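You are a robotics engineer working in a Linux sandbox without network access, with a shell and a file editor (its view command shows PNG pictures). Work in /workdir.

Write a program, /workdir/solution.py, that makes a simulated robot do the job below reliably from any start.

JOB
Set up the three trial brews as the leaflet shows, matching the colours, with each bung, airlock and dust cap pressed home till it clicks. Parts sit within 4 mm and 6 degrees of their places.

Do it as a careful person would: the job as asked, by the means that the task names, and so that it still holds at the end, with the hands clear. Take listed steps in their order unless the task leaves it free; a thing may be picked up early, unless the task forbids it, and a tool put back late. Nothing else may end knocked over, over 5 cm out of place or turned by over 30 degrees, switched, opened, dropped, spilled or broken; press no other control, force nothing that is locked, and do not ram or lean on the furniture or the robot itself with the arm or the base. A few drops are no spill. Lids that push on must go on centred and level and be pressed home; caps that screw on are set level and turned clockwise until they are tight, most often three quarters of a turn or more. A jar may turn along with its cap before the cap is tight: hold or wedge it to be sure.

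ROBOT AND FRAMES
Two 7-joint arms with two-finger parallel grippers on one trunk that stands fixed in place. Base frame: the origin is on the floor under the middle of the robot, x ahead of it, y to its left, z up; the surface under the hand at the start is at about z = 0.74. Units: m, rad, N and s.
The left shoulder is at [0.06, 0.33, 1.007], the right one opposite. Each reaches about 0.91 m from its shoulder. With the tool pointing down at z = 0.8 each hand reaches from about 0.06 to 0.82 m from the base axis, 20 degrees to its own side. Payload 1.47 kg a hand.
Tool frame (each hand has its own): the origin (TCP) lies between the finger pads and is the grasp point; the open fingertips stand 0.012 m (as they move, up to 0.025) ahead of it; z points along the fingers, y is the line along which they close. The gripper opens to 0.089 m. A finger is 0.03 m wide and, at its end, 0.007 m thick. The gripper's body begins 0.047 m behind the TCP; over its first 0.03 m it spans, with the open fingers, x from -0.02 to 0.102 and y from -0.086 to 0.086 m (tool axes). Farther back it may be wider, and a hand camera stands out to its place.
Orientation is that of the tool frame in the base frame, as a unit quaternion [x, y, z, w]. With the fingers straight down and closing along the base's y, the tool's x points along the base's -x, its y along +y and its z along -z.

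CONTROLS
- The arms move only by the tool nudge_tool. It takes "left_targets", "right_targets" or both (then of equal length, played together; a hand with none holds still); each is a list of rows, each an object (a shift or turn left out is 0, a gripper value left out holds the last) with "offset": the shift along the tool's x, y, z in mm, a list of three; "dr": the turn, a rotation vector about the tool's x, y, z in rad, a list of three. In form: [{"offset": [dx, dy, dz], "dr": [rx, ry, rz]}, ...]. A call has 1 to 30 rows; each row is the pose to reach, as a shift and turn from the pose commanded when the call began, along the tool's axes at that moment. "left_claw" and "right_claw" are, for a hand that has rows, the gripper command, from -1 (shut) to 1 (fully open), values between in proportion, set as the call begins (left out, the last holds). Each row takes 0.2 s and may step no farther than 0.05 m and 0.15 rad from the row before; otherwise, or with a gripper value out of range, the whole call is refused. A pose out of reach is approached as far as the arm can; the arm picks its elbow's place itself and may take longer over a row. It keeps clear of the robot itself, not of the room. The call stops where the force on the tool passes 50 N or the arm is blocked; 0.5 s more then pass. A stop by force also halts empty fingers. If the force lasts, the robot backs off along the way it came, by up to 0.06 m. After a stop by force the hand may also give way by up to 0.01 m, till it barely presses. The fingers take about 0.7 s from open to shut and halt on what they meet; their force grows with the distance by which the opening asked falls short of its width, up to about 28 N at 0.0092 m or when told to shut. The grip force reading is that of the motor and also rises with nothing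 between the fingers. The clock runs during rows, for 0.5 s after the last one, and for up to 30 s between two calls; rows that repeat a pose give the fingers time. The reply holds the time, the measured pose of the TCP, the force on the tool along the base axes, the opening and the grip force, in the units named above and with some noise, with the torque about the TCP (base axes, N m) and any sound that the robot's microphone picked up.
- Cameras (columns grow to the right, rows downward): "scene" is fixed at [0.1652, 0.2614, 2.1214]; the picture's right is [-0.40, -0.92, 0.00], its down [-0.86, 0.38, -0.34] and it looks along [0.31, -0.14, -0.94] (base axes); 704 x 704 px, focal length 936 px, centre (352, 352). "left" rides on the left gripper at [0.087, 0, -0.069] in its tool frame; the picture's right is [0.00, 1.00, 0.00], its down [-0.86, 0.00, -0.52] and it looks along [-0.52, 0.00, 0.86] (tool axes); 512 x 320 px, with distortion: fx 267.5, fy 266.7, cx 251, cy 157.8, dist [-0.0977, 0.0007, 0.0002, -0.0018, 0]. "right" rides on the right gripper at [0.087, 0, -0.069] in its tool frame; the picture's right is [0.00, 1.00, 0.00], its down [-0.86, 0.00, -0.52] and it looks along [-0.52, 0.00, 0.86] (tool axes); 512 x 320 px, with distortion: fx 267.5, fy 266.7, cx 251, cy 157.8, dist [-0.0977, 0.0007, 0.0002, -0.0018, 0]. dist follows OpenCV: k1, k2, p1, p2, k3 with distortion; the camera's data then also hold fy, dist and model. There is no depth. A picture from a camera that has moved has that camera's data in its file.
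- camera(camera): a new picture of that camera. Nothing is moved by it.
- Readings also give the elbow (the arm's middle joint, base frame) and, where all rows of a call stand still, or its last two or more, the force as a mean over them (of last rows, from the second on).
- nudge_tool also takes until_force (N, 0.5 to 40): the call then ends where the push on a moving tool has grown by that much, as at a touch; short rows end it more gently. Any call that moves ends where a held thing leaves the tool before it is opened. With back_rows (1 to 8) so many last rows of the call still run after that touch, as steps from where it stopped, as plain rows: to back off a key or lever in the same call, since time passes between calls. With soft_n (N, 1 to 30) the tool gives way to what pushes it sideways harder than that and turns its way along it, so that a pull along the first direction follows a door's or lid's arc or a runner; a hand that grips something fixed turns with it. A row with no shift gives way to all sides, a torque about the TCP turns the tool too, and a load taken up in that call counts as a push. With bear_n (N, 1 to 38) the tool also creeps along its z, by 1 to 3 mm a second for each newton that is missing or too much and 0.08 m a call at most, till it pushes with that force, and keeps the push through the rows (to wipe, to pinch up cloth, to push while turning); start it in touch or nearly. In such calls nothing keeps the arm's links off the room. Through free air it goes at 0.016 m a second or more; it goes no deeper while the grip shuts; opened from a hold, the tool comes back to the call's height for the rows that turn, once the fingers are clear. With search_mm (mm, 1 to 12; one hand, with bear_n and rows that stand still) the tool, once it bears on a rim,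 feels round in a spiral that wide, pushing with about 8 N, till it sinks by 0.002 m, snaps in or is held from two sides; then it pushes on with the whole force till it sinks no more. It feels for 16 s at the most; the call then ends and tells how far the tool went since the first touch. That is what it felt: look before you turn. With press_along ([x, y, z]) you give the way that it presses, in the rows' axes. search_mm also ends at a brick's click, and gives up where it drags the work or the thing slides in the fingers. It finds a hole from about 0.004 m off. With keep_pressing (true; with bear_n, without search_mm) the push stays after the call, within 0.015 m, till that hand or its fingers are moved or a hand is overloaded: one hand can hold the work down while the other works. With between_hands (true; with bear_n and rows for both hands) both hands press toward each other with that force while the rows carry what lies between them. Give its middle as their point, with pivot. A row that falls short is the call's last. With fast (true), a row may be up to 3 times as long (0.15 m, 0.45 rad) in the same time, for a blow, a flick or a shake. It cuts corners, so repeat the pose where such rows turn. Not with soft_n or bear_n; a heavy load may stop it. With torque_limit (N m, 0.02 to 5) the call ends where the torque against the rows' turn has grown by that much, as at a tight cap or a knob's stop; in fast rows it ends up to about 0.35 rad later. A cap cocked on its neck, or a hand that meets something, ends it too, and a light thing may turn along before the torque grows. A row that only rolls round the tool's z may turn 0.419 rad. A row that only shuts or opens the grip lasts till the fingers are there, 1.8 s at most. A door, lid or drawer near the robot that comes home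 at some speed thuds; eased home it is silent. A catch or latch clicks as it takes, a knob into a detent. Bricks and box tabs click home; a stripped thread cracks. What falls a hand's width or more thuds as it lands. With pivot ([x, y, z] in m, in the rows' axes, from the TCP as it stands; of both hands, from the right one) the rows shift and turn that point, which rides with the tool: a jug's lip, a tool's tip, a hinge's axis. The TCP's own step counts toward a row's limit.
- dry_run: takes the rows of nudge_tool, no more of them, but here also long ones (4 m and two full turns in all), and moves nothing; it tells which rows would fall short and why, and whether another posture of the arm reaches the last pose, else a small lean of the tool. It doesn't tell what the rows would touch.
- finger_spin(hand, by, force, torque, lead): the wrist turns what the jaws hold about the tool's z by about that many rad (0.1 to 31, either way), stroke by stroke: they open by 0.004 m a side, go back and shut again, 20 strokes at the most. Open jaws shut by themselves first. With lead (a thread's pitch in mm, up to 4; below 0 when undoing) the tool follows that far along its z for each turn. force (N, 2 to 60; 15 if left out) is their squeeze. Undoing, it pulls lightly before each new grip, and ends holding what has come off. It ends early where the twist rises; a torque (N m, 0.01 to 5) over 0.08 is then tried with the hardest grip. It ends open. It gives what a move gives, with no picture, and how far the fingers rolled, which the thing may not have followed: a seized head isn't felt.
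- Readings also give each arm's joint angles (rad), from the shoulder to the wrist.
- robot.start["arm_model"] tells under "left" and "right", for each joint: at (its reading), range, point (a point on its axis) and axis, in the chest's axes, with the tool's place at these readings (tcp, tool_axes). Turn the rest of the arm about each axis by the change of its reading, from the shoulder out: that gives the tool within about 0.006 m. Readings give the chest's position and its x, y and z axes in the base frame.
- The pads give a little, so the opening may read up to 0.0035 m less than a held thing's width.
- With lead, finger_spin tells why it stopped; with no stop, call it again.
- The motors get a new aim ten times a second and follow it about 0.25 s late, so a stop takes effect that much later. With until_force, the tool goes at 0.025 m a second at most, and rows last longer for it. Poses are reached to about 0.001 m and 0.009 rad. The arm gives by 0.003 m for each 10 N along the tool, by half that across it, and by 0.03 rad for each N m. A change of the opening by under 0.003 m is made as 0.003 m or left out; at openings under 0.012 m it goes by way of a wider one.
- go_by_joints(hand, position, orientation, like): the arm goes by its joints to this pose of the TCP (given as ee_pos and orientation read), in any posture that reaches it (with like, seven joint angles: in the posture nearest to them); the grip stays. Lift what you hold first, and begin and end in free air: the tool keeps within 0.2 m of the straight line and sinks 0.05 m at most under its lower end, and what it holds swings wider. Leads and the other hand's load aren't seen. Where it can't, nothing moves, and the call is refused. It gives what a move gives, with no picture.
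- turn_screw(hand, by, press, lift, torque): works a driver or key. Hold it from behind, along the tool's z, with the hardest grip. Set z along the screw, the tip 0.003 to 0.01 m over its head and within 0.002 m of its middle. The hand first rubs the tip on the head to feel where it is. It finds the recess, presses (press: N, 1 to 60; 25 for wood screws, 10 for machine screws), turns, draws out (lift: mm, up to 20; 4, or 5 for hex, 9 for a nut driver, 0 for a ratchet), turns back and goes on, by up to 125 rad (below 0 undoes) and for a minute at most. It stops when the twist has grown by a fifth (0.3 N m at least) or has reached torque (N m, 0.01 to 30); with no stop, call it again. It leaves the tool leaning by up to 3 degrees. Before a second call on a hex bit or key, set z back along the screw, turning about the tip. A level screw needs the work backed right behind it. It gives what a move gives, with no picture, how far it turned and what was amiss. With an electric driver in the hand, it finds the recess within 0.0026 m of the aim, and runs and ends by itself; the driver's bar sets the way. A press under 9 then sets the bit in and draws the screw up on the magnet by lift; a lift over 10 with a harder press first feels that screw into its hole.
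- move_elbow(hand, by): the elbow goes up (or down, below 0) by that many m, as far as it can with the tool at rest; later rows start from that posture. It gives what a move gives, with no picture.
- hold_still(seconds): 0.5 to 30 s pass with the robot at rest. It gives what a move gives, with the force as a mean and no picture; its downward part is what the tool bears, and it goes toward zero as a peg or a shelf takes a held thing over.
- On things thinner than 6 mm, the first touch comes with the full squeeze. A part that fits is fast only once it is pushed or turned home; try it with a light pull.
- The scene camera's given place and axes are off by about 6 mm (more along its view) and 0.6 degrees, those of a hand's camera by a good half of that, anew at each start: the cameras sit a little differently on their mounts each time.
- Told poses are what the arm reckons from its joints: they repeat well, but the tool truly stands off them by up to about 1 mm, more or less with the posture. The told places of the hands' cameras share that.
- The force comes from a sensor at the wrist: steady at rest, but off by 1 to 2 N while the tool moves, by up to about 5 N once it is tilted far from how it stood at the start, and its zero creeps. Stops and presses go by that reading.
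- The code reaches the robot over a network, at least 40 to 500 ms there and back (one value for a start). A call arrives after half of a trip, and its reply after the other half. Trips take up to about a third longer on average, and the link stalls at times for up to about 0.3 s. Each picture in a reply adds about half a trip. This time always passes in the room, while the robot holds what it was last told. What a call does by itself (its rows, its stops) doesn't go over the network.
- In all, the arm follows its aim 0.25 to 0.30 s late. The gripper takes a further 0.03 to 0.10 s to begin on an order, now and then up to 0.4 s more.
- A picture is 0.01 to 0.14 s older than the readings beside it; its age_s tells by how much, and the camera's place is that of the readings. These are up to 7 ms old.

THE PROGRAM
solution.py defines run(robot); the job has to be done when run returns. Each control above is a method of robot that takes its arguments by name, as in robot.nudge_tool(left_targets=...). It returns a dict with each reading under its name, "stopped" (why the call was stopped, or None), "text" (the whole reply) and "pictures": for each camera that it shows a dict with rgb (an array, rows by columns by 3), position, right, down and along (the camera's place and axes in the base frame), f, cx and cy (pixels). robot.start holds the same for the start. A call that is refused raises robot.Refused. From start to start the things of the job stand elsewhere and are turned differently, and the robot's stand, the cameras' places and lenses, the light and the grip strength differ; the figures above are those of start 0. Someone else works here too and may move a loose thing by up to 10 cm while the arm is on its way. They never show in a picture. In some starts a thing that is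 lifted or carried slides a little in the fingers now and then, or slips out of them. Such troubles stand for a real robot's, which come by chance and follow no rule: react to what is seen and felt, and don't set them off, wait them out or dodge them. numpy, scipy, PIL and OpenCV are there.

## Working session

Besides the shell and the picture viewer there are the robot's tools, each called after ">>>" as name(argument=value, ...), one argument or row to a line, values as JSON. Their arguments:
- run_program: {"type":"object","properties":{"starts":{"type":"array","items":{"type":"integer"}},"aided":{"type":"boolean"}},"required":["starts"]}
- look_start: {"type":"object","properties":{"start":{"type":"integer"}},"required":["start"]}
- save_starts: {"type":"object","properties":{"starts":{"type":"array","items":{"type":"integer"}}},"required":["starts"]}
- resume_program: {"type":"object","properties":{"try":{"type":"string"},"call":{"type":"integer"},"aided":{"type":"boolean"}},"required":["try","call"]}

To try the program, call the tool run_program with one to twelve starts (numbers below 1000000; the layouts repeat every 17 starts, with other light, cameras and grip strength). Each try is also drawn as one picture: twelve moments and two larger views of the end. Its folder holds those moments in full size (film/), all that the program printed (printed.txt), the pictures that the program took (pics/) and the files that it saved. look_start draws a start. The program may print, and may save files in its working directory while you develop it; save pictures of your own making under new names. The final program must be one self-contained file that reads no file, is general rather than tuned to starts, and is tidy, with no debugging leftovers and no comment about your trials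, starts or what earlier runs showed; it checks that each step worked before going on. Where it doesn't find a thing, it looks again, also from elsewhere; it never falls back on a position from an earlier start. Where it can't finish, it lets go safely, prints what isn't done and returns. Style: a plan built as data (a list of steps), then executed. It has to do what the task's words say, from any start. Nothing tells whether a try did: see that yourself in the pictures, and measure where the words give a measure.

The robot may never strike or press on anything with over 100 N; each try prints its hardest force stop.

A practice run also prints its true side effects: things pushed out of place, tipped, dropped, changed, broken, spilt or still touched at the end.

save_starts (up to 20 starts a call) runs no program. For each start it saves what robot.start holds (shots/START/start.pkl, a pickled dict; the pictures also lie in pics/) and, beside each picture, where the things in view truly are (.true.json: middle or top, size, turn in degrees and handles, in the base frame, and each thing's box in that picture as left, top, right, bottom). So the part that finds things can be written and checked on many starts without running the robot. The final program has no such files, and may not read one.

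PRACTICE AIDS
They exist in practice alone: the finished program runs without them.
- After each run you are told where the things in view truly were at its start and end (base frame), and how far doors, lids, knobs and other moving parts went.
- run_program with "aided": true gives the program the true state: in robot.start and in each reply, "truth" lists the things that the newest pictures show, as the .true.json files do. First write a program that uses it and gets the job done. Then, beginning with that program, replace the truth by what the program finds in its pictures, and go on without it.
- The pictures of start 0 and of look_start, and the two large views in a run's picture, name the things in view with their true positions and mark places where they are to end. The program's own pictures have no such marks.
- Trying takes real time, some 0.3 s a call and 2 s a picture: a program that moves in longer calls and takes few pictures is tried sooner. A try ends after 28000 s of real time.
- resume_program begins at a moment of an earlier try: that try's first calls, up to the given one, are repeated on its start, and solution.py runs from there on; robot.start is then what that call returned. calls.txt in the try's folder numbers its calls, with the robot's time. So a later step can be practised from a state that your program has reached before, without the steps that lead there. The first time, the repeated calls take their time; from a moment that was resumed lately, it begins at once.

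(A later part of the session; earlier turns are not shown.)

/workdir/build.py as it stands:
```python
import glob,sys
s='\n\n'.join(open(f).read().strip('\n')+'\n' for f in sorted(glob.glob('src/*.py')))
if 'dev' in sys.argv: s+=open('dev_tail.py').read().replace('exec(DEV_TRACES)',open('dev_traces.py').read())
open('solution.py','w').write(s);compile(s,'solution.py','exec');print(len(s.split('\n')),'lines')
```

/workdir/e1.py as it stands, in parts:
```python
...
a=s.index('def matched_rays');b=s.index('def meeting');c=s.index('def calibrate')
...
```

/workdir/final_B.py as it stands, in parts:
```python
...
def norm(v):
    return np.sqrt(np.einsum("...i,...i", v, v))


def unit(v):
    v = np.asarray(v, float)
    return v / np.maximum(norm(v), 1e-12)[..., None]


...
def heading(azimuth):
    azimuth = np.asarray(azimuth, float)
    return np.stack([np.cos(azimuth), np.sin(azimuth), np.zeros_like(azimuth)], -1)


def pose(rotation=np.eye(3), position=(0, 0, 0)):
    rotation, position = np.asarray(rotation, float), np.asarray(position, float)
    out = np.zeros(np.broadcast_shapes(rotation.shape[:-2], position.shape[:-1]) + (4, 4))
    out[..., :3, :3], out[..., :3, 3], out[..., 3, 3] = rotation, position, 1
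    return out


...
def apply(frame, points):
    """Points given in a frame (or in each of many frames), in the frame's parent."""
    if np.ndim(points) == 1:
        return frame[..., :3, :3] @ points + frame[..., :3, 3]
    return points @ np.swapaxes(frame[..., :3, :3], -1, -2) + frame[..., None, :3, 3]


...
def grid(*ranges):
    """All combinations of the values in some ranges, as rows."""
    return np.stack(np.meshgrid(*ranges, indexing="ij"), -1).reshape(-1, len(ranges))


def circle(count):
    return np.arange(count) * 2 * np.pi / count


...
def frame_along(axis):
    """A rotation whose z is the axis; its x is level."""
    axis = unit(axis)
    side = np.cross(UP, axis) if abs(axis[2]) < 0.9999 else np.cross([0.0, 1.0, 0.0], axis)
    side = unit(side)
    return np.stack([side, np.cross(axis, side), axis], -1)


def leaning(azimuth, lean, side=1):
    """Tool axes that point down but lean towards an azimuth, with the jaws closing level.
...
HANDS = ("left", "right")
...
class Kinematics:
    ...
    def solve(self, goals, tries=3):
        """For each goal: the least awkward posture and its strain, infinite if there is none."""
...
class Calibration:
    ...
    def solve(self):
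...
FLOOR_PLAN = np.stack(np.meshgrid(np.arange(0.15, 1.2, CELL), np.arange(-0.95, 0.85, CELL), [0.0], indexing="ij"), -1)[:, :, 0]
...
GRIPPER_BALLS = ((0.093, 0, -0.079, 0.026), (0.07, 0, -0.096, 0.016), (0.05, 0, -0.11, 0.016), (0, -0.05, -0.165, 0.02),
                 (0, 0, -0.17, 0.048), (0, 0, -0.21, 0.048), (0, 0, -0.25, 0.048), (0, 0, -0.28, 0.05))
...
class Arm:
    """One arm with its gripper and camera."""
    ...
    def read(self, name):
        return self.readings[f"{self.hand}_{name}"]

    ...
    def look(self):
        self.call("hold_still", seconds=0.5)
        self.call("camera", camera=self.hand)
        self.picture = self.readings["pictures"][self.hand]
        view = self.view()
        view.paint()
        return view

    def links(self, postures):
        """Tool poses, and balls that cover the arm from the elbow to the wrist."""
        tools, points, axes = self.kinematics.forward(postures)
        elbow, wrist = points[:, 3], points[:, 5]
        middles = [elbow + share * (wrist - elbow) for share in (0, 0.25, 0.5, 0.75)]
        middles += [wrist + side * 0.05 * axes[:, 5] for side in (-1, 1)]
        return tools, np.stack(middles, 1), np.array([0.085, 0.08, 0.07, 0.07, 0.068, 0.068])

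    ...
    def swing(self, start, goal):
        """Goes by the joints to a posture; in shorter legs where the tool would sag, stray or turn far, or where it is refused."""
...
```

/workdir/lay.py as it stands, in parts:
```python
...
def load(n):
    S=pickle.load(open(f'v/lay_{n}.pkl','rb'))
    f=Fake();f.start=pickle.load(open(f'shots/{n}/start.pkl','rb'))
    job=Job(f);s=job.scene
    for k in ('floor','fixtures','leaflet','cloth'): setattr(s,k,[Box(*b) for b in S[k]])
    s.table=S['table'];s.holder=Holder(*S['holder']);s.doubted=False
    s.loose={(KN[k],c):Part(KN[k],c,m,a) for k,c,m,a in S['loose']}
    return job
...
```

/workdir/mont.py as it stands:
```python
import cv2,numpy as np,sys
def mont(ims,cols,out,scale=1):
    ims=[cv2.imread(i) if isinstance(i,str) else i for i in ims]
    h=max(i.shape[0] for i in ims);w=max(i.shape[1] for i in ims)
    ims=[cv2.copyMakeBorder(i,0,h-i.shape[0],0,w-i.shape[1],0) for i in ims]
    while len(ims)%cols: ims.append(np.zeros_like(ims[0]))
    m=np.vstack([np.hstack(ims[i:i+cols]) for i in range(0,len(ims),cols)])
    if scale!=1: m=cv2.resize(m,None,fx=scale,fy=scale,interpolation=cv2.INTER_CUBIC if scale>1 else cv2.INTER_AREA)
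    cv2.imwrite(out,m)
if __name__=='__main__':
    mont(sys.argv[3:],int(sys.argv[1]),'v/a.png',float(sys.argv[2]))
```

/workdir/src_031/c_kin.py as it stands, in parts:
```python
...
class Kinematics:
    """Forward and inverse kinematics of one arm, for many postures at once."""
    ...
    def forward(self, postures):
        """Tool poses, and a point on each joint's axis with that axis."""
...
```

```bash
cd /workdir && awk '{printf "%s:%s:%s ", $1, $2, substr($4,1,4)}' runs/032_start5111/calls.txt | cut -c1-5200; echo; ls runs/032_start5111/pics | grep png | head -70 | tr '\n' ' '
```

```text
1:1.2:nudg 2:3.6:go_b 3:6.0:go_b 4:9.1:go_b 5:10.4:hold 6:10.7:came 7:13.0:go_b 8:15.2:go_b 9:16.4:hold 10:16.7:came 11:18.9:go_b 12:20.8:go_b 13:22.0:hold 14:22.3:came 15:25.2:go_b 16:26.4:hold 17:26.7:came 18:30.3:go_b 19:31.6:hold 20:31.8:came 21:32.9:nudg 22:35.4:go_b 23:38.4:go_b 24:39.6:hold 25:39.9:came 26:42.2:go_b 27:44.4:go_b 28:45.6:hold 29:45.8:came 30:48.0:go_b 31:50.0:go_b 32:51.2:hold 33:51.5:came 34:54.4:go_b 35:55.7:hold 36:56.0:came 37:59.5:go_b 38:60.9:hold 39:61.1:came 40:93.6:go_b 41:95.8:go_b 42:97.1:hold 43:97.4:came 44:99.7:go_b 45:100.9:hold 46:101.2:came 47:104.6:go_b 48:105.9:hold 49:106.1:came 50:109.9:nudg 51:112.0:go_b 52:113.4:nudg 53:114.7:hold 54:114.9:came 55:116.1:nudg 56:118.2:nudg 57:119.6:nudg 58:121.0:nudg 59:122.3:hold 60:122.6:came 61:124.9:go_b 62:129.4:nudg 63:130.6:nudg 64:131.9:nudg 65:137.6:go_b 66:140.4:go_b 67:141.6:hold 68:141.8:came 69:144.0:go_b 70:145.2:hold 71:145.5:came 72:148.4:go_b 73:149.6:hold 74:149.8:came 75:151.9:nudg 76:153.8:go_b 77:154.8:nudg 78:155.8:nudg 79:157.1:hold 80:157.3:came 81:158.5:nudg 82:161.8:nudg 83:163.8:nudg 84:165.2:nudg 85:166.4:hold 86:167.1:nudg 87:169.8:go_b 88:172.8:go_b 89:174.1:hold 90:174.3:came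 91:177.0:go_b 92:178.3:hold 93:178.6:came 94:181.3:go_b 95:182.5:hold 96:182.8:came 97:185.2:go_b 98:186.4:hold 99:186.7:came 100:189.2:go_b 101:190.4:hold 102:190.7:came 103:192.4:nudg 104:194.7:go_b 105:196.7:go_b 106:198.9:go_b 107:200.1:hold 108:200.4:came 109:203.7:go_b 110:204.7:nudg 111:206.8:go_b 112:209.9:go_b 113:211.2:hold 114:211.4:came 115:213.9:go_b 116:216.4:go_b 117:217.7:hold 118:217.9:came 119:220.4:go_b 120:222.8:go_b 121:224.0:hold 122:224.3:came 123:226.9:go_b 124:228.1:hold 125:228.4:came 126:230.9:go_b 127:233.3:go_b 128:234.6:hold 129:234.8:came 130:235.9:nudg 131:238.3:go_b 132:241.2:go_b 133:242.5:hold 134:242.7:came 135:245.2:go_b 136:247.7:go_b 137:248.9:hold 138:249.2:came 139:252.3:go_b 140:253.5:hold 141:254.0:came 142:256.5:go_b 143:258.9:go_b 144:260.2:hold 145:260.4:came 146:263.1:go_b 147:264.3:hold 148:264.6:came 149:290.9:go_b 150:292.2:hold 151:292.4:came 152:294.2:go_b 153:295.4:hold 154:295.6:came 155:298.8:go_b 156:300.1:hold 157:300.4:came 158:304.1:nudg 159:306.1:go_b 160:307.4:go_b 161:308.8:nudg 162:310.0:hold 163:310.2:came 164:311.4:nudg 165:313.4:nudg 166:314.8:nudg 167:317.0:nudg 168:318.2:hold 169:318.4:came 170:320.3:go_b 171:321.6:go_b 172:322.8:hold 173:323.1:came 174:324.9:go_b 175:326.4:go_b 176:327.6:hold 177:327.9:came 178:329.6:go_b 179:330.8:go_b 180:332.4:nudg 181:333.6:nudg 182:337.1:nudg 183:339.2:nudg 184:340.8:nudg 185:343.7:go_b 186:345.9:go_b 187:347.2:hold 188:347.4:came 189:349.2:go_b 190:350.5:hold 191:350.8:came 192:353.5:go_b 193:355.8:go_b 194:357.7:go_b 195:359.0:hold 196:359.2:came 197:365.6:go_b 198:366.8:hold 199:367.1:came 200:369.3:go_b 201:370.6:hold 202:370.9:came 203:375.1:go_b 204:376.3:hold 205:376.5:came 206:379.9:nudg 207:381.7:go_b 208:383.1:nudg 209:384.3:hold 210:384.6:came 211:385.7:nudg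 212:387.8:nudg 213:389.2:nudg 214:390.6:nudg 215:391.8:hold 216:392.1:came 217:394.0:go_b 218:395.3:hold 219:395.5:came 220:397.3:go_b 221:398.8:go_b 222:400.0:hold 223:400.3:came 224:402.1:go_b 225:404.3:go_b 226:405.6:nudg 227:406.6:nudg 228:407.8:nudg 229:411.3:nudg 230:413.3:nudg 231:414.7:nudg 232:418.5:go_b 233:421.0:go_b 234:422.2:hold 235:422.4:came 236:425.1:go_b 237:426.3:hold 238:426.6:came 239:430.2:go_b 240:432.6:go_b 241:434.5:go_b 242:435.8:hold 243:436.0:came 244:440.2:hold 245:440.5:came 246:442.7:go_b 247:445.9:go_b 248:448.4:go_b 249:449.6:hold 250:449.9:came 251:451.6:go_b 252:453.4:go_b 253:454.7:hold 254:455.0:came 255:460.7:go_b 256:462.0:hold 257:462.2:came 258:464.9:go_b 259:466.1:hold 260:466.4:came 261:469.1:go_b 262:471.5:go_b 263:472.6:go_b 264:473.9:hold 265:474.1:came 266:478.5:hold 267:478.8:came 268:481.0:go_b 269:484.1:go_b 270:486.4:go_b 271:487.7:hold 272:488.0:came 273:489.8:go_b 274:491.6:go_b 275:492.9:hold 276:493.1:came 277:498.2:go_b 278:499.5:hold 279:499.7:came 280:501.7:go_b 281:502.9:hold 282:503.2:came 283:505.8:go_b 284:508.2:go_b 285:509.4:go_b 286:510.6:hold 287:510.9:came 288:515.6:hold 289:515.9:came 290:518.1:go_b 291:521.2:go_b 292:523.7:go_b 293:525.0:hold 294:525.3:came 295:526.8:go_b 296:528.8:go_b 297:530.1:hold 298:530.3:came 299:537.1:go_b 300:539.4:go_b 301:541.7:go_b 302:543.0:hold 303:543.2:came 304:545.2:go_b 305:546.5:hold 306:546.8:came 307:549.5:go_b 308:550.7:hold 309:550.9:came 310:554.1:nudg 311:555.9:go_b 312:557.3:nudg 313:558.5:hold 314:558.8:came 315:560.0:nudg 316:561.7:nudg 317:563.5:nudg 318:564.9:nudg 319:566.2:hold 320:566.4:came 321:569.5:go_b 322:570.7:hold 323:570.9:came 324:573.7:go_b 325:575.1:go_b 326:576.4:hold 327:576.6:came 328:578.6:go_b 329:580.5:go_b 330:582.0:nudg 331:583.8:nudg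 332:584.8:nudg 333:587.1:nudg 334:588.1:nudg 335:589.2:nudg 336:590.2:nudg 337:591.2:nudg 338:592.2:nudg 339:593.2:nudg 340:594.5:nudg 341:595.7:nudg 342:597.1:nudg 343:602.1:go_b 344:603.3:hold 345:603.5:came 346:606.5:go_b 347:607.8:hold 348:608.0:came 349:610.7:go_b 350:612.0:hold 351:612.3:came 352:614.8:nudg 353:617.8:go_b 354:619.2:nudg 355:620.4:hold 356:620.6:came 357:621.9:nudg 3

000_left.png 000_right.png 000_scene.png 007_right.png 012_right.png 017_right.png 021_right.png 025_right.png 031_left.png 036_left.png 041_left.png 045_left.png 049_left.png 054_right.png 058_right.png 062_right.png 068_right.png 075_right.png 086_left.png 089_left.png 093_left.png 100_left.png 111_right.png 115_right.png 118_right.png 122_right.png 125_right.png 132_left.png 139_right.png 143_right.png 148_right.png 151_right.png 156_right.png 161_left.png 166_left.png 169_left.png 173_left.png 177_left.png 181_left.png 184_left.png 187_left.png 194_left.png 200_left.png 204_left.png 209_left.png 221_left.png 224_left.png 229_left.png 233_left.png 236_left.png 239_left.png 244_left.png 251_left.png 254_left.png 258_left.png 271_left.png 274_left.png 280_left.png 282_left.png 287_left.png 292_left.png 295_left.png 298_left.png 303_left.png 306_left.png 311_left.png 315_left.png 318_left.png 321_left.png 327_left.png 
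```

```bash
cd /workdir && cat > seq.py <<'E'
# python3 seq.py run n0 n1 cols scale : montage of pictures whose file number is n0..n1
import sys,glob,cv2
from mont import mont
num=lambda f:int(f.split('/')[-1].split('_')[0])
ims=[]
for f in sorted(glob.glob(f'runs/{sys.argv[1]}/pics/*.png'),key=num):
    if int(sys.argv[2])<=num(f)<=int(sys.argv[3]):
        im=cv2.imread(f);cv2.putText(im,f.split('/')[-1][:-4],(5,22),0,0.8,(255,255,255),2);ims.append(im)
mont(ims,int(sys.argv[4]),'v/a.png',float(sys.argv[5]))
E
python3 seq.py 032_start5111 80 215 6 0.5
```

```text
(no output)
```

View /workdir/v/a.png

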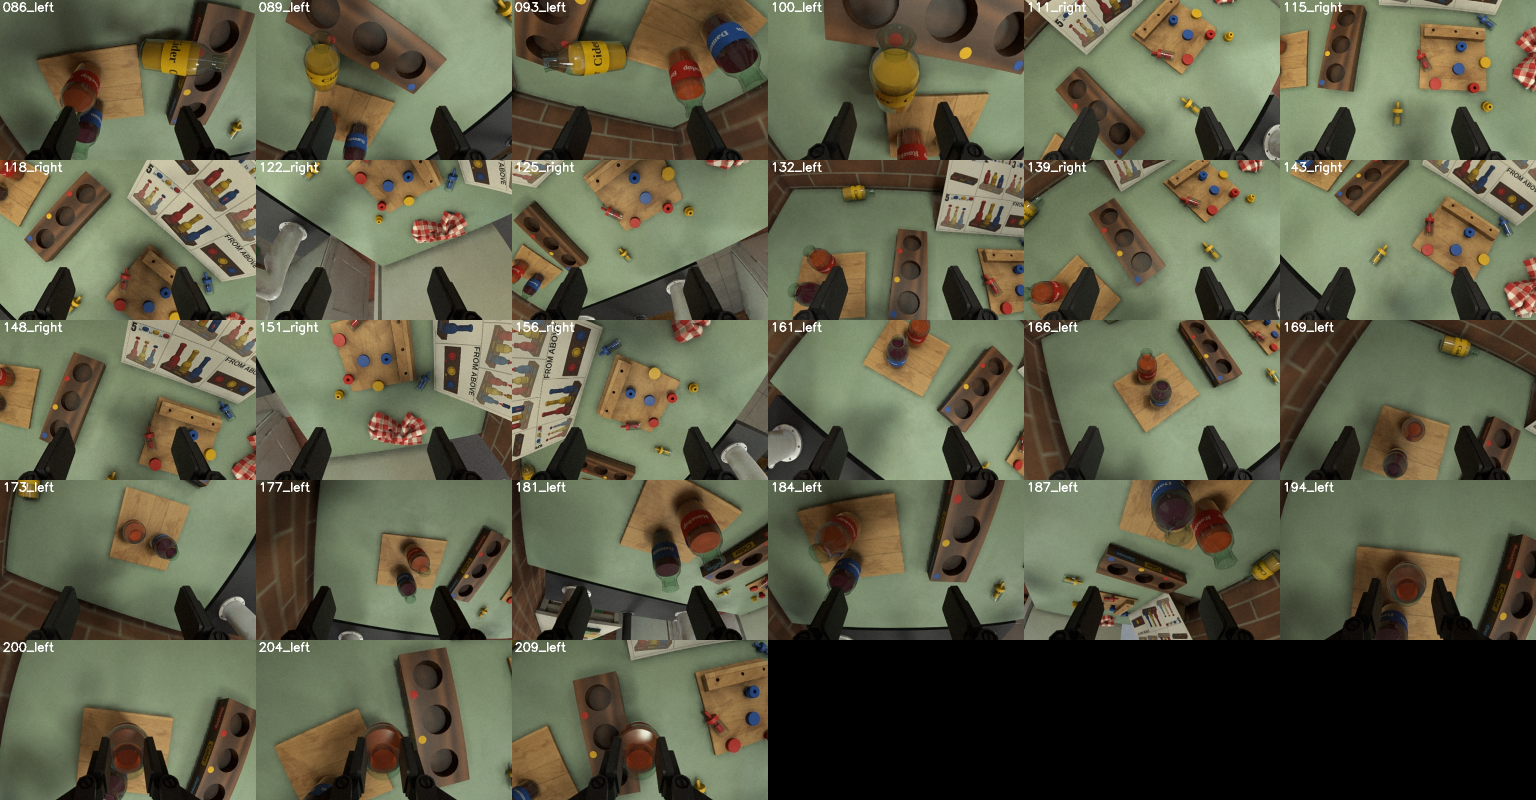

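```bash
cd /workdir && cat > solution.py <<'E'
import pickle
def run(robot):
    s=dict(robot.start)
    pickle.dump(s,open('start.pkl','wb'))
    print(s.get('text','')[:900]);print(s.get('stopped'));print(sorted(s))
    robot.camera(camera='scene');robot.camera(camera='left')
E
```

```text
(no output)
```

>>> resume_program(
  try="runs/032_start5111",
  call=109,
  aided=true,
)

```text
start 5111: the program ran to its end; ended at 205 s after 2 calls; force stops 0; side effects: none; picture: runs/034_start5111/film.png
truly, at the start (base frame, m): bottle holder middle [0.591, -0.053, 0.76], turned 177.0 degrees; trial bottle middle [0.591, 0.197, 0.817], turned -82.0 degrees; trial bottle middle [0.646, 0.023, 0.797], turned 154.0 degrees; trial bottle middle [0.5, 0.201, 0.817], turned 142.0 degrees; bored bung middle [0.476, -0.464, 0.764], turned -101.0 degrees; airlock middle [0.557, -0.312, 0.765], turned 82.0 degrees; dust cap middle [0.484, -0.349, 0.756], turned -79.0 degrees; bored bung middle [0.42, -0.518, 0.754], turned 124.0 degrees; airlock middle [0.616, -0.498, 0.765], turned -153.0 degrees; dust cap middle [0.56, -0.511, 0.756], turned 54.0 degrees; bored bung middle [0.603, -0.427, 0.764], turned 117.0 degrees; airlock middle [0.71, -0.527, 0.755], turned -36.0 degrees; dust cap middle [0.535, -0.422, 0.756], turned -122.0 degrees; bottle board middle [0.542, 0.19, 0.745], turned -82.0 degrees; airlock board middle [0.578, -0.41, 0.756], turned -90.0 degrees; gingham napkin middle [0.576, -0.718, 0.761], its own corners [[0.541, -0.667, 0.74], [0.487, -0.739, 0.74], [0.686, -0.816, 0.74], [0.647, -0.649, 0.74]], 32% lying open
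truly, at the end (base frame, m): bottle holder middle [0.591, -0.054, 0.76], turned 176.0 degrees; trial bottle middle [0.591, 0.197, 0.817], turned -82.0 degrees; trial bottle middle [0.92, 0.162, 0.769], turned -169.0 degrees; trial bottle middle [0.5, 0.201, 0.817], turned 142.0 degrees; bored bung middle [0.476, -0.464, 0.764], turned -101.0 degrees; airlock middle [0.556, -0.309, 0.764], turned 118.0 degrees; dust cap middle [0.484, -0.349, 0.756], turned -79.0 degrees; bored bung middle [0.42, -0.518, 0.754], turned 124.0 degrees; airlock middle [0.389, -0.238, 0.754], turned -90.0 degrees; dust cap middle [0.56, -0.511, 0.756], turned 54.0 degrees; bored bung middle [0.603, -0.427, 0.764], turned 117.0 degrees; airlock middle [0.71, -0.527, 0.755], turned -36.0 degrees; dust cap middle [0.535, -0.422, 0.756], turned -122.0 degrees; bottle board middle [0.542, 0.19, 0.745], turned -82.0 degrees
clock: 203.7
left_ee_pos: [0.4052, 0.2743, 1.0575]
left_orientation: [0.951, 0.028, 0.305, -0.031]
left_force: [0.8, 0.1, 0.0]
left_ft_torque: [-0.04, 0.08, 0.01]
left_finger_gap: 0.0888
left_grip_force: 0.0
left_joint angles: [0.419, -0.918, -0.119, 2.716, -0.487, 0.817, 0.62]
left_elbow: [-0.1208, 0.417, 1.2262]
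right_ee_pos: [0.2797, -0.3303, 1.1273]
right_orientation: [1.0, 0.0, 0.0, 0.002]
right_force: [-0.1, 0.4, 0.7]
right_ft_torque: [-0.06, -0.02, 0.01]
right_finger_gap: 0.0888
right_grip_force: 0.1
right_joint angles: [0.093, -0.838, -0.047, 2.244, -0.038, 1.733, 0.056]
right_elbow: [-0.1211, -0.3491, 1.2421]
the left forearm leant on something, up to 28 N
chest position: [-0.0002, -0.0002, 1.0071]
chest axes: [[1.0, 0.0, 0.0001], [0.0, 1.0, 0.0001], [-0.0001, -0.0001, 1.0]]
stops so far: 1
stopped (left hand): the arm was blocked; the commanded pose is now the measured one
stopped (left hand): the arm was blocked; the commanded pose is now the measured one
['arm_model', 'chest axes', 'chest position', 'clock', 'left_ee_pos', 'left_elbow', 'left_finger_gap', 'left_force', 'left_ft_torque', 'left_grip_force', 'left_joint angles', 'left_orientation', 'pictures', 'right_ee_pos', 'right_elbow', 'right_finger_gap', 'right_force', 'right_ft_torque', 'right_grip_force', 'right_joint angles', 'right_orientation', 'stopped', 'stopped (left hand)', 'stops so far', 'text', 'the left forearm leant on something, up to 28 N', 'truth']
```

```bash
cd /workdir && ls runs/034_start5111 runs/034_start5111/pics runs/034_start5111/film; cat runs/032_start5111/pics/000_scene.json; python3 - <<'E'
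import pickle,json
s=pickle.load(open('runs/034_start5111/start.pkl','rb'))
print(s['arm_model']['left'])
E
```

```text
runs/034_start5111:
calls.txt
film
film.png
pics
printed.txt
solution.py
start.pkl

runs/034_start5111/film:
00_0s.png
01_13s.png
02_30s.png
03_42s.png
04_54s.png
05_100s.png
06_112s.png
07_132s.png
08_148s.png
09_166s.png
10_197s.png
11_205s.png

runs/034_start5111/pics:
135_scene.json
135_scene.png
136_left.json
136_left.png
{"position": [0.2827, 0.0064, 1.8402], "right": [-0.6588, -0.7523, 0.0], "down": [-0.7109, 0.6225, -0.3272], "along": [0.2462, -0.2156, -0.945], "f": 709.4, "cx": 352.0, "cy": 352.0, "age_s": 0.118}{'at': [0.44314, 0.20228, 0.30788, 1.65527, -0.06266, 1.29521, -2.37958], 'range': [[-3.05433, 3.05433], [-2.02458, 2.05949], [-3.05433, 3.05433], [-0.05236, 3.15905], [-3.05433, 3.05433], [-1.65806, 3.10669], [-3.05433, 3.05433]], 'point': [[0.06, 0.33, 0.0], [0.06, 0.33, 0.0], [0.1132, 0.3048, 0.287], [0.1507, 0.2694, 0.277], [0.4076, 0.0308, 0.2577], [0.4076, 0.0308, 0.2577], [0.4624, -0.0217, 0.1606]], 'axis': [[0.0, 0.0, -1.0], [0.4287, 0.9034, 0.0], [-0.1816, 0.0862, -0.9796], [0.6768, 0.7337, -0.0609], [-0.6956, 0.6644, 0.2735], [0.6906, 0.7233, -0.0007], [0.0015, -0.0005, 1.0]], 'slides': [False, False, False, False, False, False, False], 'tcp': [0.4622, -0.0216, 0.0108], 'tool_axes': [[-1.0, 0.0002, 0.0015], [0.0002, 1.0, 0.0005], [-0.0015, 0.0005, -1.0]]}
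```

View /workdir/runs/034_start5111/film.png

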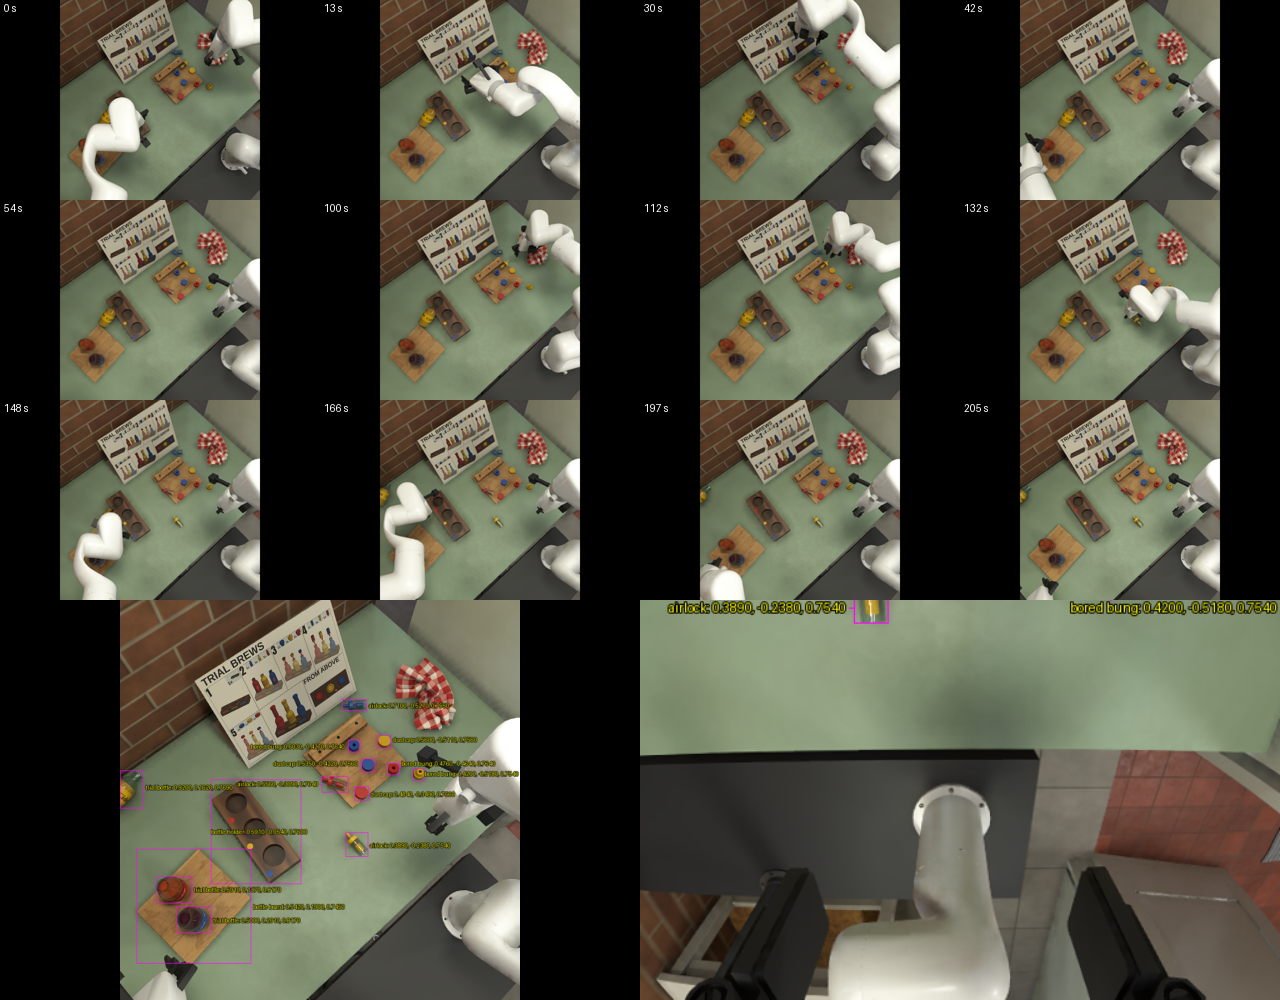

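```bash
cd /workdir && cat src/c_kin.py && cat ld.py && python3 - <<'E'
exec(open('ld.py').read())
s=pickle.load(open('runs/034_start5111/start.pkl','rb'))
K=Kinematics(s['arm_model']['left'],pose(np.array(s["chest axes"]).T,s["chest position"]))
q=np.array(s['left_joint angles'])
t,p,a=K.forward(q);print(t[0].round(3));print(p[0].round(3));print(a[0].round(2))
# statistics of joint 4 in all dev logs
import glob
hi=[]
for f in sorted(glob.glob('runs/0[2-3]*/rec.pkl')):
    try:
        h=open(f,'rb');pickle.load(h)
    except Exception: continue
    m=[];lean=[]
    while True:
        try: nm,k,r=pickle.load(h)
        except Exception: break
        if isinstance(r,str): continue
        for hand in HANDS:
            if f'{hand}_joint angles' in r: m.append(r[f'{hand}_joint angles'])
        lean+=[x for x in r if 'leant' in x]
    m=np.array(m);hi.append(m[np.argmax(m[:,3])])
    if lean: print(f,lean)
hi=np.array(hi);print(len(hi));print(hi[np.argsort(-hi[:,3])][:12].round(2))
E
```

```text
# ----------------------------------------------------------------------------------------------
# Arm kinematics
# ----------------------------------------------------------------------------------------------
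class Kinematics:
    """Forward and inverse kinematics of one arm, for many postures at once."""

    MARGIN = 0.2                                                    # kept from the joint limits
    PULL = np.array([0.0, 0.0, 1.0, 0.0, 0.12, 0.0, 0.03])          # how much each joint prefers 0

    def __init__(self, model, chest):
        self.at = np.array(model["at"])
        self.low, self.high = np.array(model["range"]).T + [[self.MARGIN], [-self.MARGIN]]
        self.points = apply(chest, np.array(model["point"]))
        self.axes = unit(np.array(model["axis"]) @ chest[:3, :3].T)
        axes = Rotation.from_matrix(np.array(model["tool_axes"]).T).as_matrix()
        self.tool = chest @ pose(axes, model["tcp"])
        self.shoulder = self.points[0]
        self.cross = np.array([np.cross(np.eye(3), axis) for axis in self.axes])
        low, high = self.low.copy(), self.high.copy()
        low[[0, 2, 6]], high[[0, 2, 6]] = (-2.0, -0.7, 0), (2.0, 0.7, 0)
        postures = np.random.default_rng(0).uniform(low, high, (40000, 7))
        tools, points, _ = self.forward(postures)
        useful = (points[:, 3, 2] > self.shoulder[2]) & (tools[:, 0, 3] > 0.1) & (tools[:, 2, 2] < 0.4)
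        self.seeds, self.seed_tools = postures[useful], tools[useful]
        self.seed_tree = cKDTree(self._key(self.seed_tools))

    @staticmethod
    def _key(tools):
        return np.hstack([tools[:, :3, 3] - 0.2 * tools[:, :3, 2], 0.2 * tools[:, :3, 2]])

    def forward(self, postures):
        """Tool poses, and a point on each joint's axis with that axis."""
        change = np.atleast_2d(postures) - self.at
        count = len(change)
        rotation, shift = np.tile(np.eye(3), (count, 1, 1)), np.zeros((count, 3))
        points, axes = np.empty((count, 7, 3)), np.empty((count, 7, 3))
        sines, versines = np.sin(change)[..., None, None], 1 - np.cos(change)[..., None, None]
        for j, cross in enumerate(self.cross):
            points[:, j], axes[:, j] = rotation @ self.points[j] + shift, rotation @ self.axes[j]
            rotation = rotation @ (np.eye(3) + sines[:, j] * cross + versines[:, j] * (cross @ cross))
            shift = points[:, j] - rotation @ self.points[j]
        return pose(rotation, shift) @ self.tool, points, axes

    def follow(self, goals, postures, rounds=14, pull=0.0):
        """Postures near the given ones that reach the goals, and whether they do."""
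        postures = np.array(postures, float)
        for left in range(rounds, -1, -1):
            tools, points, axes = self.forward(postures)
            swing = Rotation.from_matrix(goals[:, :3, :3] @ np.swapaxes(tools[:, :3, :3], 1, 2)).as_rotvec()
            miss = np.hstack([goals[:, :3, 3] - tools[:, :3, 3], 0.25 * swing])
            if not left:
                return postures, norm(miss) < 0.001
            levers = np.cross(axes, tools[:, None, :3, 3] - points)
            jacobian = np.concatenate([levers, 0.25 * axes], 2)
            pressed = np.maximum(postures - self.high + 0.2, 0) + np.minimum(postures - self.low - 0.2, 0)
            wish = -(pull * self.PULL * postures + pressed) * (left > 4)
            miss = miss - np.einsum("nji,nj->ni", jacobian, wish)
            gram = np.swapaxes(jacobian, 1, 2) @ jacobian + 2e-4 * np.eye(6)
            step = wish + (jacobian @ np.linalg.solve(gram, miss[..., None]))[..., 0]
            step *= np.minimum(1, 0.6 / np.maximum(np.abs(step).max(1, keepdims=True), 1e-9))
            postures = np.clip(postures + step, self.low, self.high)

    def strain(self, postures):
        """How awkward postures are: twisted, near a limit, stretched or with a straight wrist."""
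        _, points, axes = self.forward(postures)
        room = np.minimum(postures - self.low, self.high - postures)
        stretch = norm(points[:, 4] - self.shoulder)
        straight = np.abs(np.sum(axes[:, 4] * axes[:, 6], 1))
        return (0.5 * (self.PULL * postures ** 2).sum(1) + 2 * np.maximum(0.4 - room, 0).sum(1)
                + 30 * np.maximum(stretch - 0.605, 0) + 15 * np.maximum(straight - 0.95, 0)
                + 10 * np.maximum(self.shoulder[2] + 0.03 - points[:, 3, 2], 0))

    def solve(self, goals, tries=3):
        """For each goal: the least awkward posture and its strain, infinite if there is none."""
        _, nearest = self.seed_tree.query(self._key(goals), tries)
        nearest, many = nearest.ravel(), np.repeat(goals, tries, 0)
        seeds, tools = self.seeds[nearest], self.seed_tools[nearest]
        sense = np.sign(self.axes[6] @ self.tool[:3, 2])
        seeds[:, 6] = sense * np.arctan2(np.sum(many[:, :3, 0] * tools[:, :3, 1], 1),
                                         np.sum(many[:, :3, 0] * tools[:, :3, 0], 1))
        postures, reached = self.follow(many, seeds, pull=0.7)
        strain = np.where(reached, self.strain(postures), np.inf).reshape(-1, tries)
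        rows, best = np.arange(len(goals)), strain.argmin(1)
        return postures.reshape(-1, tries, 7)[rows, best], strain[rows, best]


import glob,pickle,time
from mont import mont
exec(compile('\n\n'.join(open(f).read() for f in sorted(glob.glob('src/*.py'))),'src','exec'))
np.set_printoptions(suppress=True, linewidth=200, precision=3)
def cams_of(ds):
    out=[]
    for d in ds:
        c=Camera.__new__(Camera);c.__dict__.update(d);out.append(c)
    return out
def fat(s,cams):
    v=View.__new__(View);v.camera,v.raw,v.told,v.on_tool,v.gap=cams[s[0]],*s[1:];v.settle();v.paint();return v
def grey(m): return cv2.cvtColor(np.uint8(m),cv2.COLOR_GRAY2BGR)
[[ 0.813  0.072  0.578  0.405]
 [ 0.035 -0.997  0.074  0.274]
 [ 0.582 -0.04  -0.812  1.057]
 [ 0.     0.     0.     1.   ]]
[[ 0.06   0.33   1.007]
 [ 0.06   0.33   1.007]
 [-0.153  0.424  1.185]
 [-0.121  0.417  1.227]
 [ 0.209  0.298  1.224]
 [ 0.209  0.298  1.224]
 [ 0.318  0.263  1.179]]
[[ 0.    0.   -1.  ]
 [ 0.41  0.91  0.  ]
 [ 0.73 -0.32 -0.61]
 [ 0.34  0.94 -0.09]
 [-0.91  0.35  0.23]
 [ 0.41  0.83  0.37]
 [-0.58 -0.07  0.81]]
52
[[-0.17 -0.19 -0.02  2.96  0.    0.35 -0.18]
 [-0.16 -0.22 -0.06  2.94  0.5   0.52 -0.66]
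 [ 0.52 -0.62  0.01  2.92 -0.45  0.89 -1.28]
 [ 0.09 -0.97 -0.13  2.92  0.05  0.36 -0.2 ]
 [ 0.58 -0.02 -0.09  2.91  0.28 -0.83 -0.08]
 [ 0.07 -0.59 -0.01  2.91  0.46  0.86  1.32]
 [ 0.02 -0.6   0.02  2.91  0.47  0.87  1.29]
 [ 0.06 -0.51  0.02  2.9   0.51  0.79  1.28]
 [-0.19 -0.18 -0.06  2.9   0.48  0.54 -0.69]
 [ 0.04 -0.75  0.17  2.9   0.46  0.04 -0.33]
 [ 0.18 -0.41  0.04  2.88  0.58  0.68  1.32]
 [ 0.2  -0.93 -0.08  2.88 -0.3   0.4   0.3 ]]
```

```bash
cd /workdir && cat > probe_tail.py <<'E'


def run(robot):
    import pickle
    readings = dict(robot.start)
    readings["pictures"] = dict(left=robot.camera(camera="left")["pictures"]["left"], right=robot.camera(camera="right")["pictures"]["right"])
    arm = Arm(robot, readings, "right")
    for az, lean, p in ((110, 100, (0.33, -0.02, 1.30)), (125, 110, (0.45, 0.02, 1.32)), (130, 95, (0.5, 0.08, 1.42))):
        tool = pose(leaning(np.radians(az), np.radians(lean)), p)
        q, s = arm.kinematics.solve(tool[None], 8)
        print(q.round(2), s)
        try:
            arm.swing(arm.posture, q[0]); arm.look()
        except Trouble as t:
            print(t)
E
python3 build.py >/dev/null && cat probe_tail.py >> solution.py
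```

```text
(no output)
```

>>> resume_program(
  try="runs/032_start5111",
  call=109,
  aided=false,
)

```text
start 5111: the program ran to its end; ended at 216 s after 11 calls; force stops 0; side effects: none; picture: runs/035_start5111/film.png
truly, at the start (base frame, m): bottle holder middle [0.591, -0.053, 0.76], turned 177.0 degrees; trial bottle middle [0.591, 0.197, 0.817], turned -82.0 degrees; trial bottle middle [0.646, 0.023, 0.797], turned 154.0 degrees; trial bottle middle [0.5, 0.201, 0.817], turned 142.0 degrees; bored bung middle [0.476, -0.464, 0.764], turned -101.0 degrees; airlock middle [0.557, -0.312, 0.765], turned 82.0 degrees; dust cap middle [0.484, -0.349, 0.756], turned -79.0 degrees; bored bung middle [0.42, -0.518, 0.754], turned 124.0 degrees; airlock middle [0.616, -0.498, 0.765], turned -153.0 degrees; dust cap middle [0.56, -0.511, 0.756], turned 54.0 degrees; bored bung middle [0.603, -0.427, 0.764], turned 117.0 degrees; airlock middle [0.71, -0.527, 0.755], turned -36.0 degrees; dust cap middle [0.535, -0.422, 0.756], turned -122.0 degrees; bottle board middle [0.542, 0.19, 0.745], turned -82.0 degrees; airlock board middle [0.578, -0.41, 0.756], turned -90.0 degrees; gingham napkin middle [0.576, -0.718, 0.761], its own corners [[0.541, -0.667, 0.74], [0.487, -0.739, 0.74], [0.686, -0.816, 0.74], [0.647, -0.649, 0.74]], 32% lying open
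truly, at the end (base frame, m): bottle holder middle [0.591, -0.054, 0.76], turned 176.0 degrees; trial bottle middle [0.591, 0.197, 0.817], turned -82.0 degrees; trial bottle middle [0.92, 0.162, 0.769], turned -169.0 degrees; trial bottle middle [0.5, 0.201, 0.817], turned 142.0 degrees; airlock middle [0.556, -0.309, 0.764], turned 118.0 degrees; dust cap middle [0.484, -0.349, 0.756], turned -79.0 degrees; airlock middle [0.389, -0.238, 0.754], turned -90.0 degrees; airlock middle [0.71, -0.527, 0.755], turned -36.0 degrees; bottle board middle [0.542, 0.19, 0.745], turned -82.0 degrees
[[ 0.24 -0.38 -0.04  2.24  1.68  1.76 -1.83]] [0.22126124]
[[ 0.2   0.27  0.05  1.6   1.81  2.   -1.75]] [0.24406054]
[[ 0.24  0.62  0.15  0.77  1.65  1.84 -1.33]] [inf]
```

```bash
cd /workdir && python3 seq.py 035_start5111 0 999 2 1.4 && ls runs/035_start5111/pics
```

```text
136_left.json
136_left.png
137_right.json
137_right.png
140_right.json
140_right.png
144_right.json
144_right.png
147_right.json
147_right.png
```

View /workdir/v/a.png

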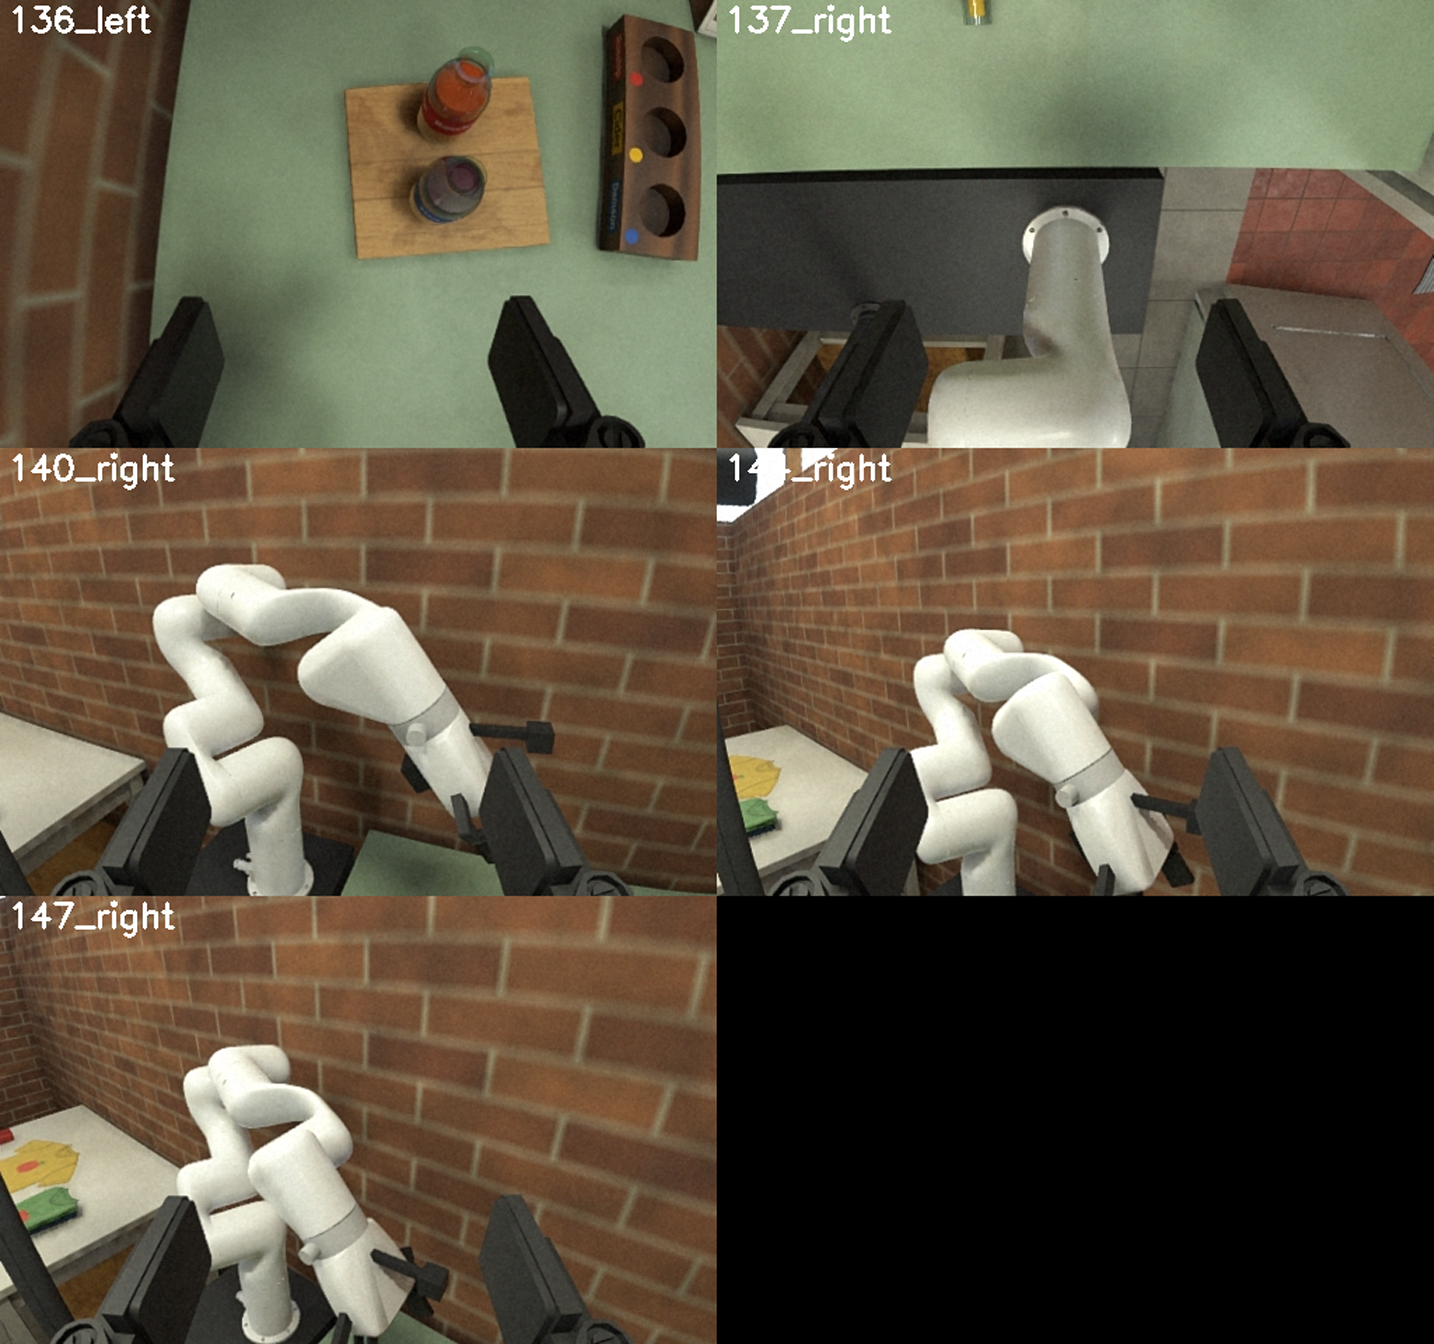

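```bash
cd /workdir && cat > q24.py <<'E'
exec(open('ld.py').read())
import json
s=pickle.load(open('runs/034_start5111/start.pkl','rb'))
K=Kinematics(s['arm_model']['left'],pose(np.array(s["chest axes"]).T,s["chest position"]))
q=np.array(s['left_joint angles']);t,P,A=K.forward(q);P,A=P[0],A[0]
C=[]
for n in (140,144,147):
    j=json.load(open(f'runs/035_start5111/pics/{n}_right.json'));im=cv2.imread(f'runs/035_start5111/pics/{n}_right.png')
    R=np.array([j['right'],j['down'],j['along']]);M=np.array([[j['f'],0,j['cx']],[0,j['fy'],j['cy']],[0,0,1]])
    C.append((R,np.array(j['position']),M,np.array(j['dist'],float),im))
def proj(c,p): return cv2.projectPoints((np.atleast_2d(p)-c[1])@c[0].T,np.zeros(3),np.zeros(3),c[2],c[3])[0][:,0]
def ray(c,u): return unit(np.c_[cv2.undistortPoints(np.float64(u).reshape(-1,1,2),c[2],c[3])[:,0],np.ones(len(u))]@c[0])
if __name__=='__main__':
  for y in np.arange(0.50,0.60,0.005):
    pts=grid(np.arange(0.0,0.45,0.003),[y],np.arange(1.3,1.5,0.003));g=[]
    for c in C:
        u=proj(c,pts).astype(np.float32);g.append(cv2.remap(cv2.cvtColor(c[4],cv2.COLOR_BGR2GRAY).astype(np.float32),u[:,:1],u[:,1:],1,borderValue=np.nan)[:,0])
    g=np.array(g);ok=np.isfinite(g).all(0)&(g<170).all(0);print(round(y,3),ok.sum(),np.corrcoef(g[:,ok])[np.triu_indices(3,1)].round(2))
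  L=pickle.load(open('v/lay_11.pkl','rb'));print('table',FLOOR_PLAN[L['table']].min(0),FLOOR_PLAN[L['table']].max(0))
E
python3 q24.py
```

```text
0.5 9455 [0.68 0.42 0.67]
0.505 9508 [0.7  0.46 0.72]
0.51 9553 [0.72 0.5  0.77]
0.515 9581 [0.75 0.54 0.81]
0.52 9619 [0.79 0.6  0.85]
0.525 9674 [0.84 0.67 0.89]
0.53 9698 [0.88 0.75 0.92]
0.535 9726 [0.92 0.84 0.95]
0.54 9787 [0.95 0.91 0.96]
0.545 9805 [0.97 0.95 0.97]
0.55 9828 [0.97 0.97 0.97]
0.555 9867 [0.96 0.95 0.96]
0.56 9902 [0.93 0.9  0.95]
0.565 9918 [0.9  0.84 0.92]
0.57 9941 [0.86 0.76 0.89]
0.575 9985 [0.81 0.69 0.86]
0.58 9994 [0.77 0.62 0.82]
0.585 10006 [0.72 0.56 0.78]
0.59 10050 [0.69 0.51 0.73]
0.595 10050 [0.66 0.46 0.68]
table [ 0.18  -0.835  0.   ] [0.97 0.52 0.  ]
```

```bash
cd /workdir && cat > q25.py <<'E'
__name__='x'
exec(open('q24.py').read())
arm=Arm.__new__(Arm);arm.kinematics=K
tools,mid,rad=arm.links(q)
balls=[(m,r,(0,255,0)) for m,r in zip(mid[0],rad)]+[(apply(tools[0],np.array(b[:3])),b[3],(255,255,0)) for b in GRIPPER_BALLS]
ims=[]
for c in C:
    S=3;im=cv2.resize(c[4],None,fx=S,fy=S,interpolation=cv2.INTER_CUBIC)
    for m,r,col in balls:
        f=frame_along(m-c[1]);d=norm(m-c[1]);rr=r*d/np.sqrt(d*d-r*r)
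        u=proj(c,m+rr*heading(circle(40))@f.T);cv2.polylines(im,[np.int32((u+.5)*S)],True,col,1)
    for j in (1,3,5):
        for k in np.arange(-0.15,0.151,0.05): cv2.circle(im,np.int32((proj(c,P[j]+k*A[j])[0]+.5)*S),3,(0,0,255) if k>0.01 else (255,0,0),-1)
    ims.append(im[150:850,250:1250])
mont([ims[0],ims[2]],1,'v/a.png',1)
E
python3 q25.py
```

```text
(no output)
```

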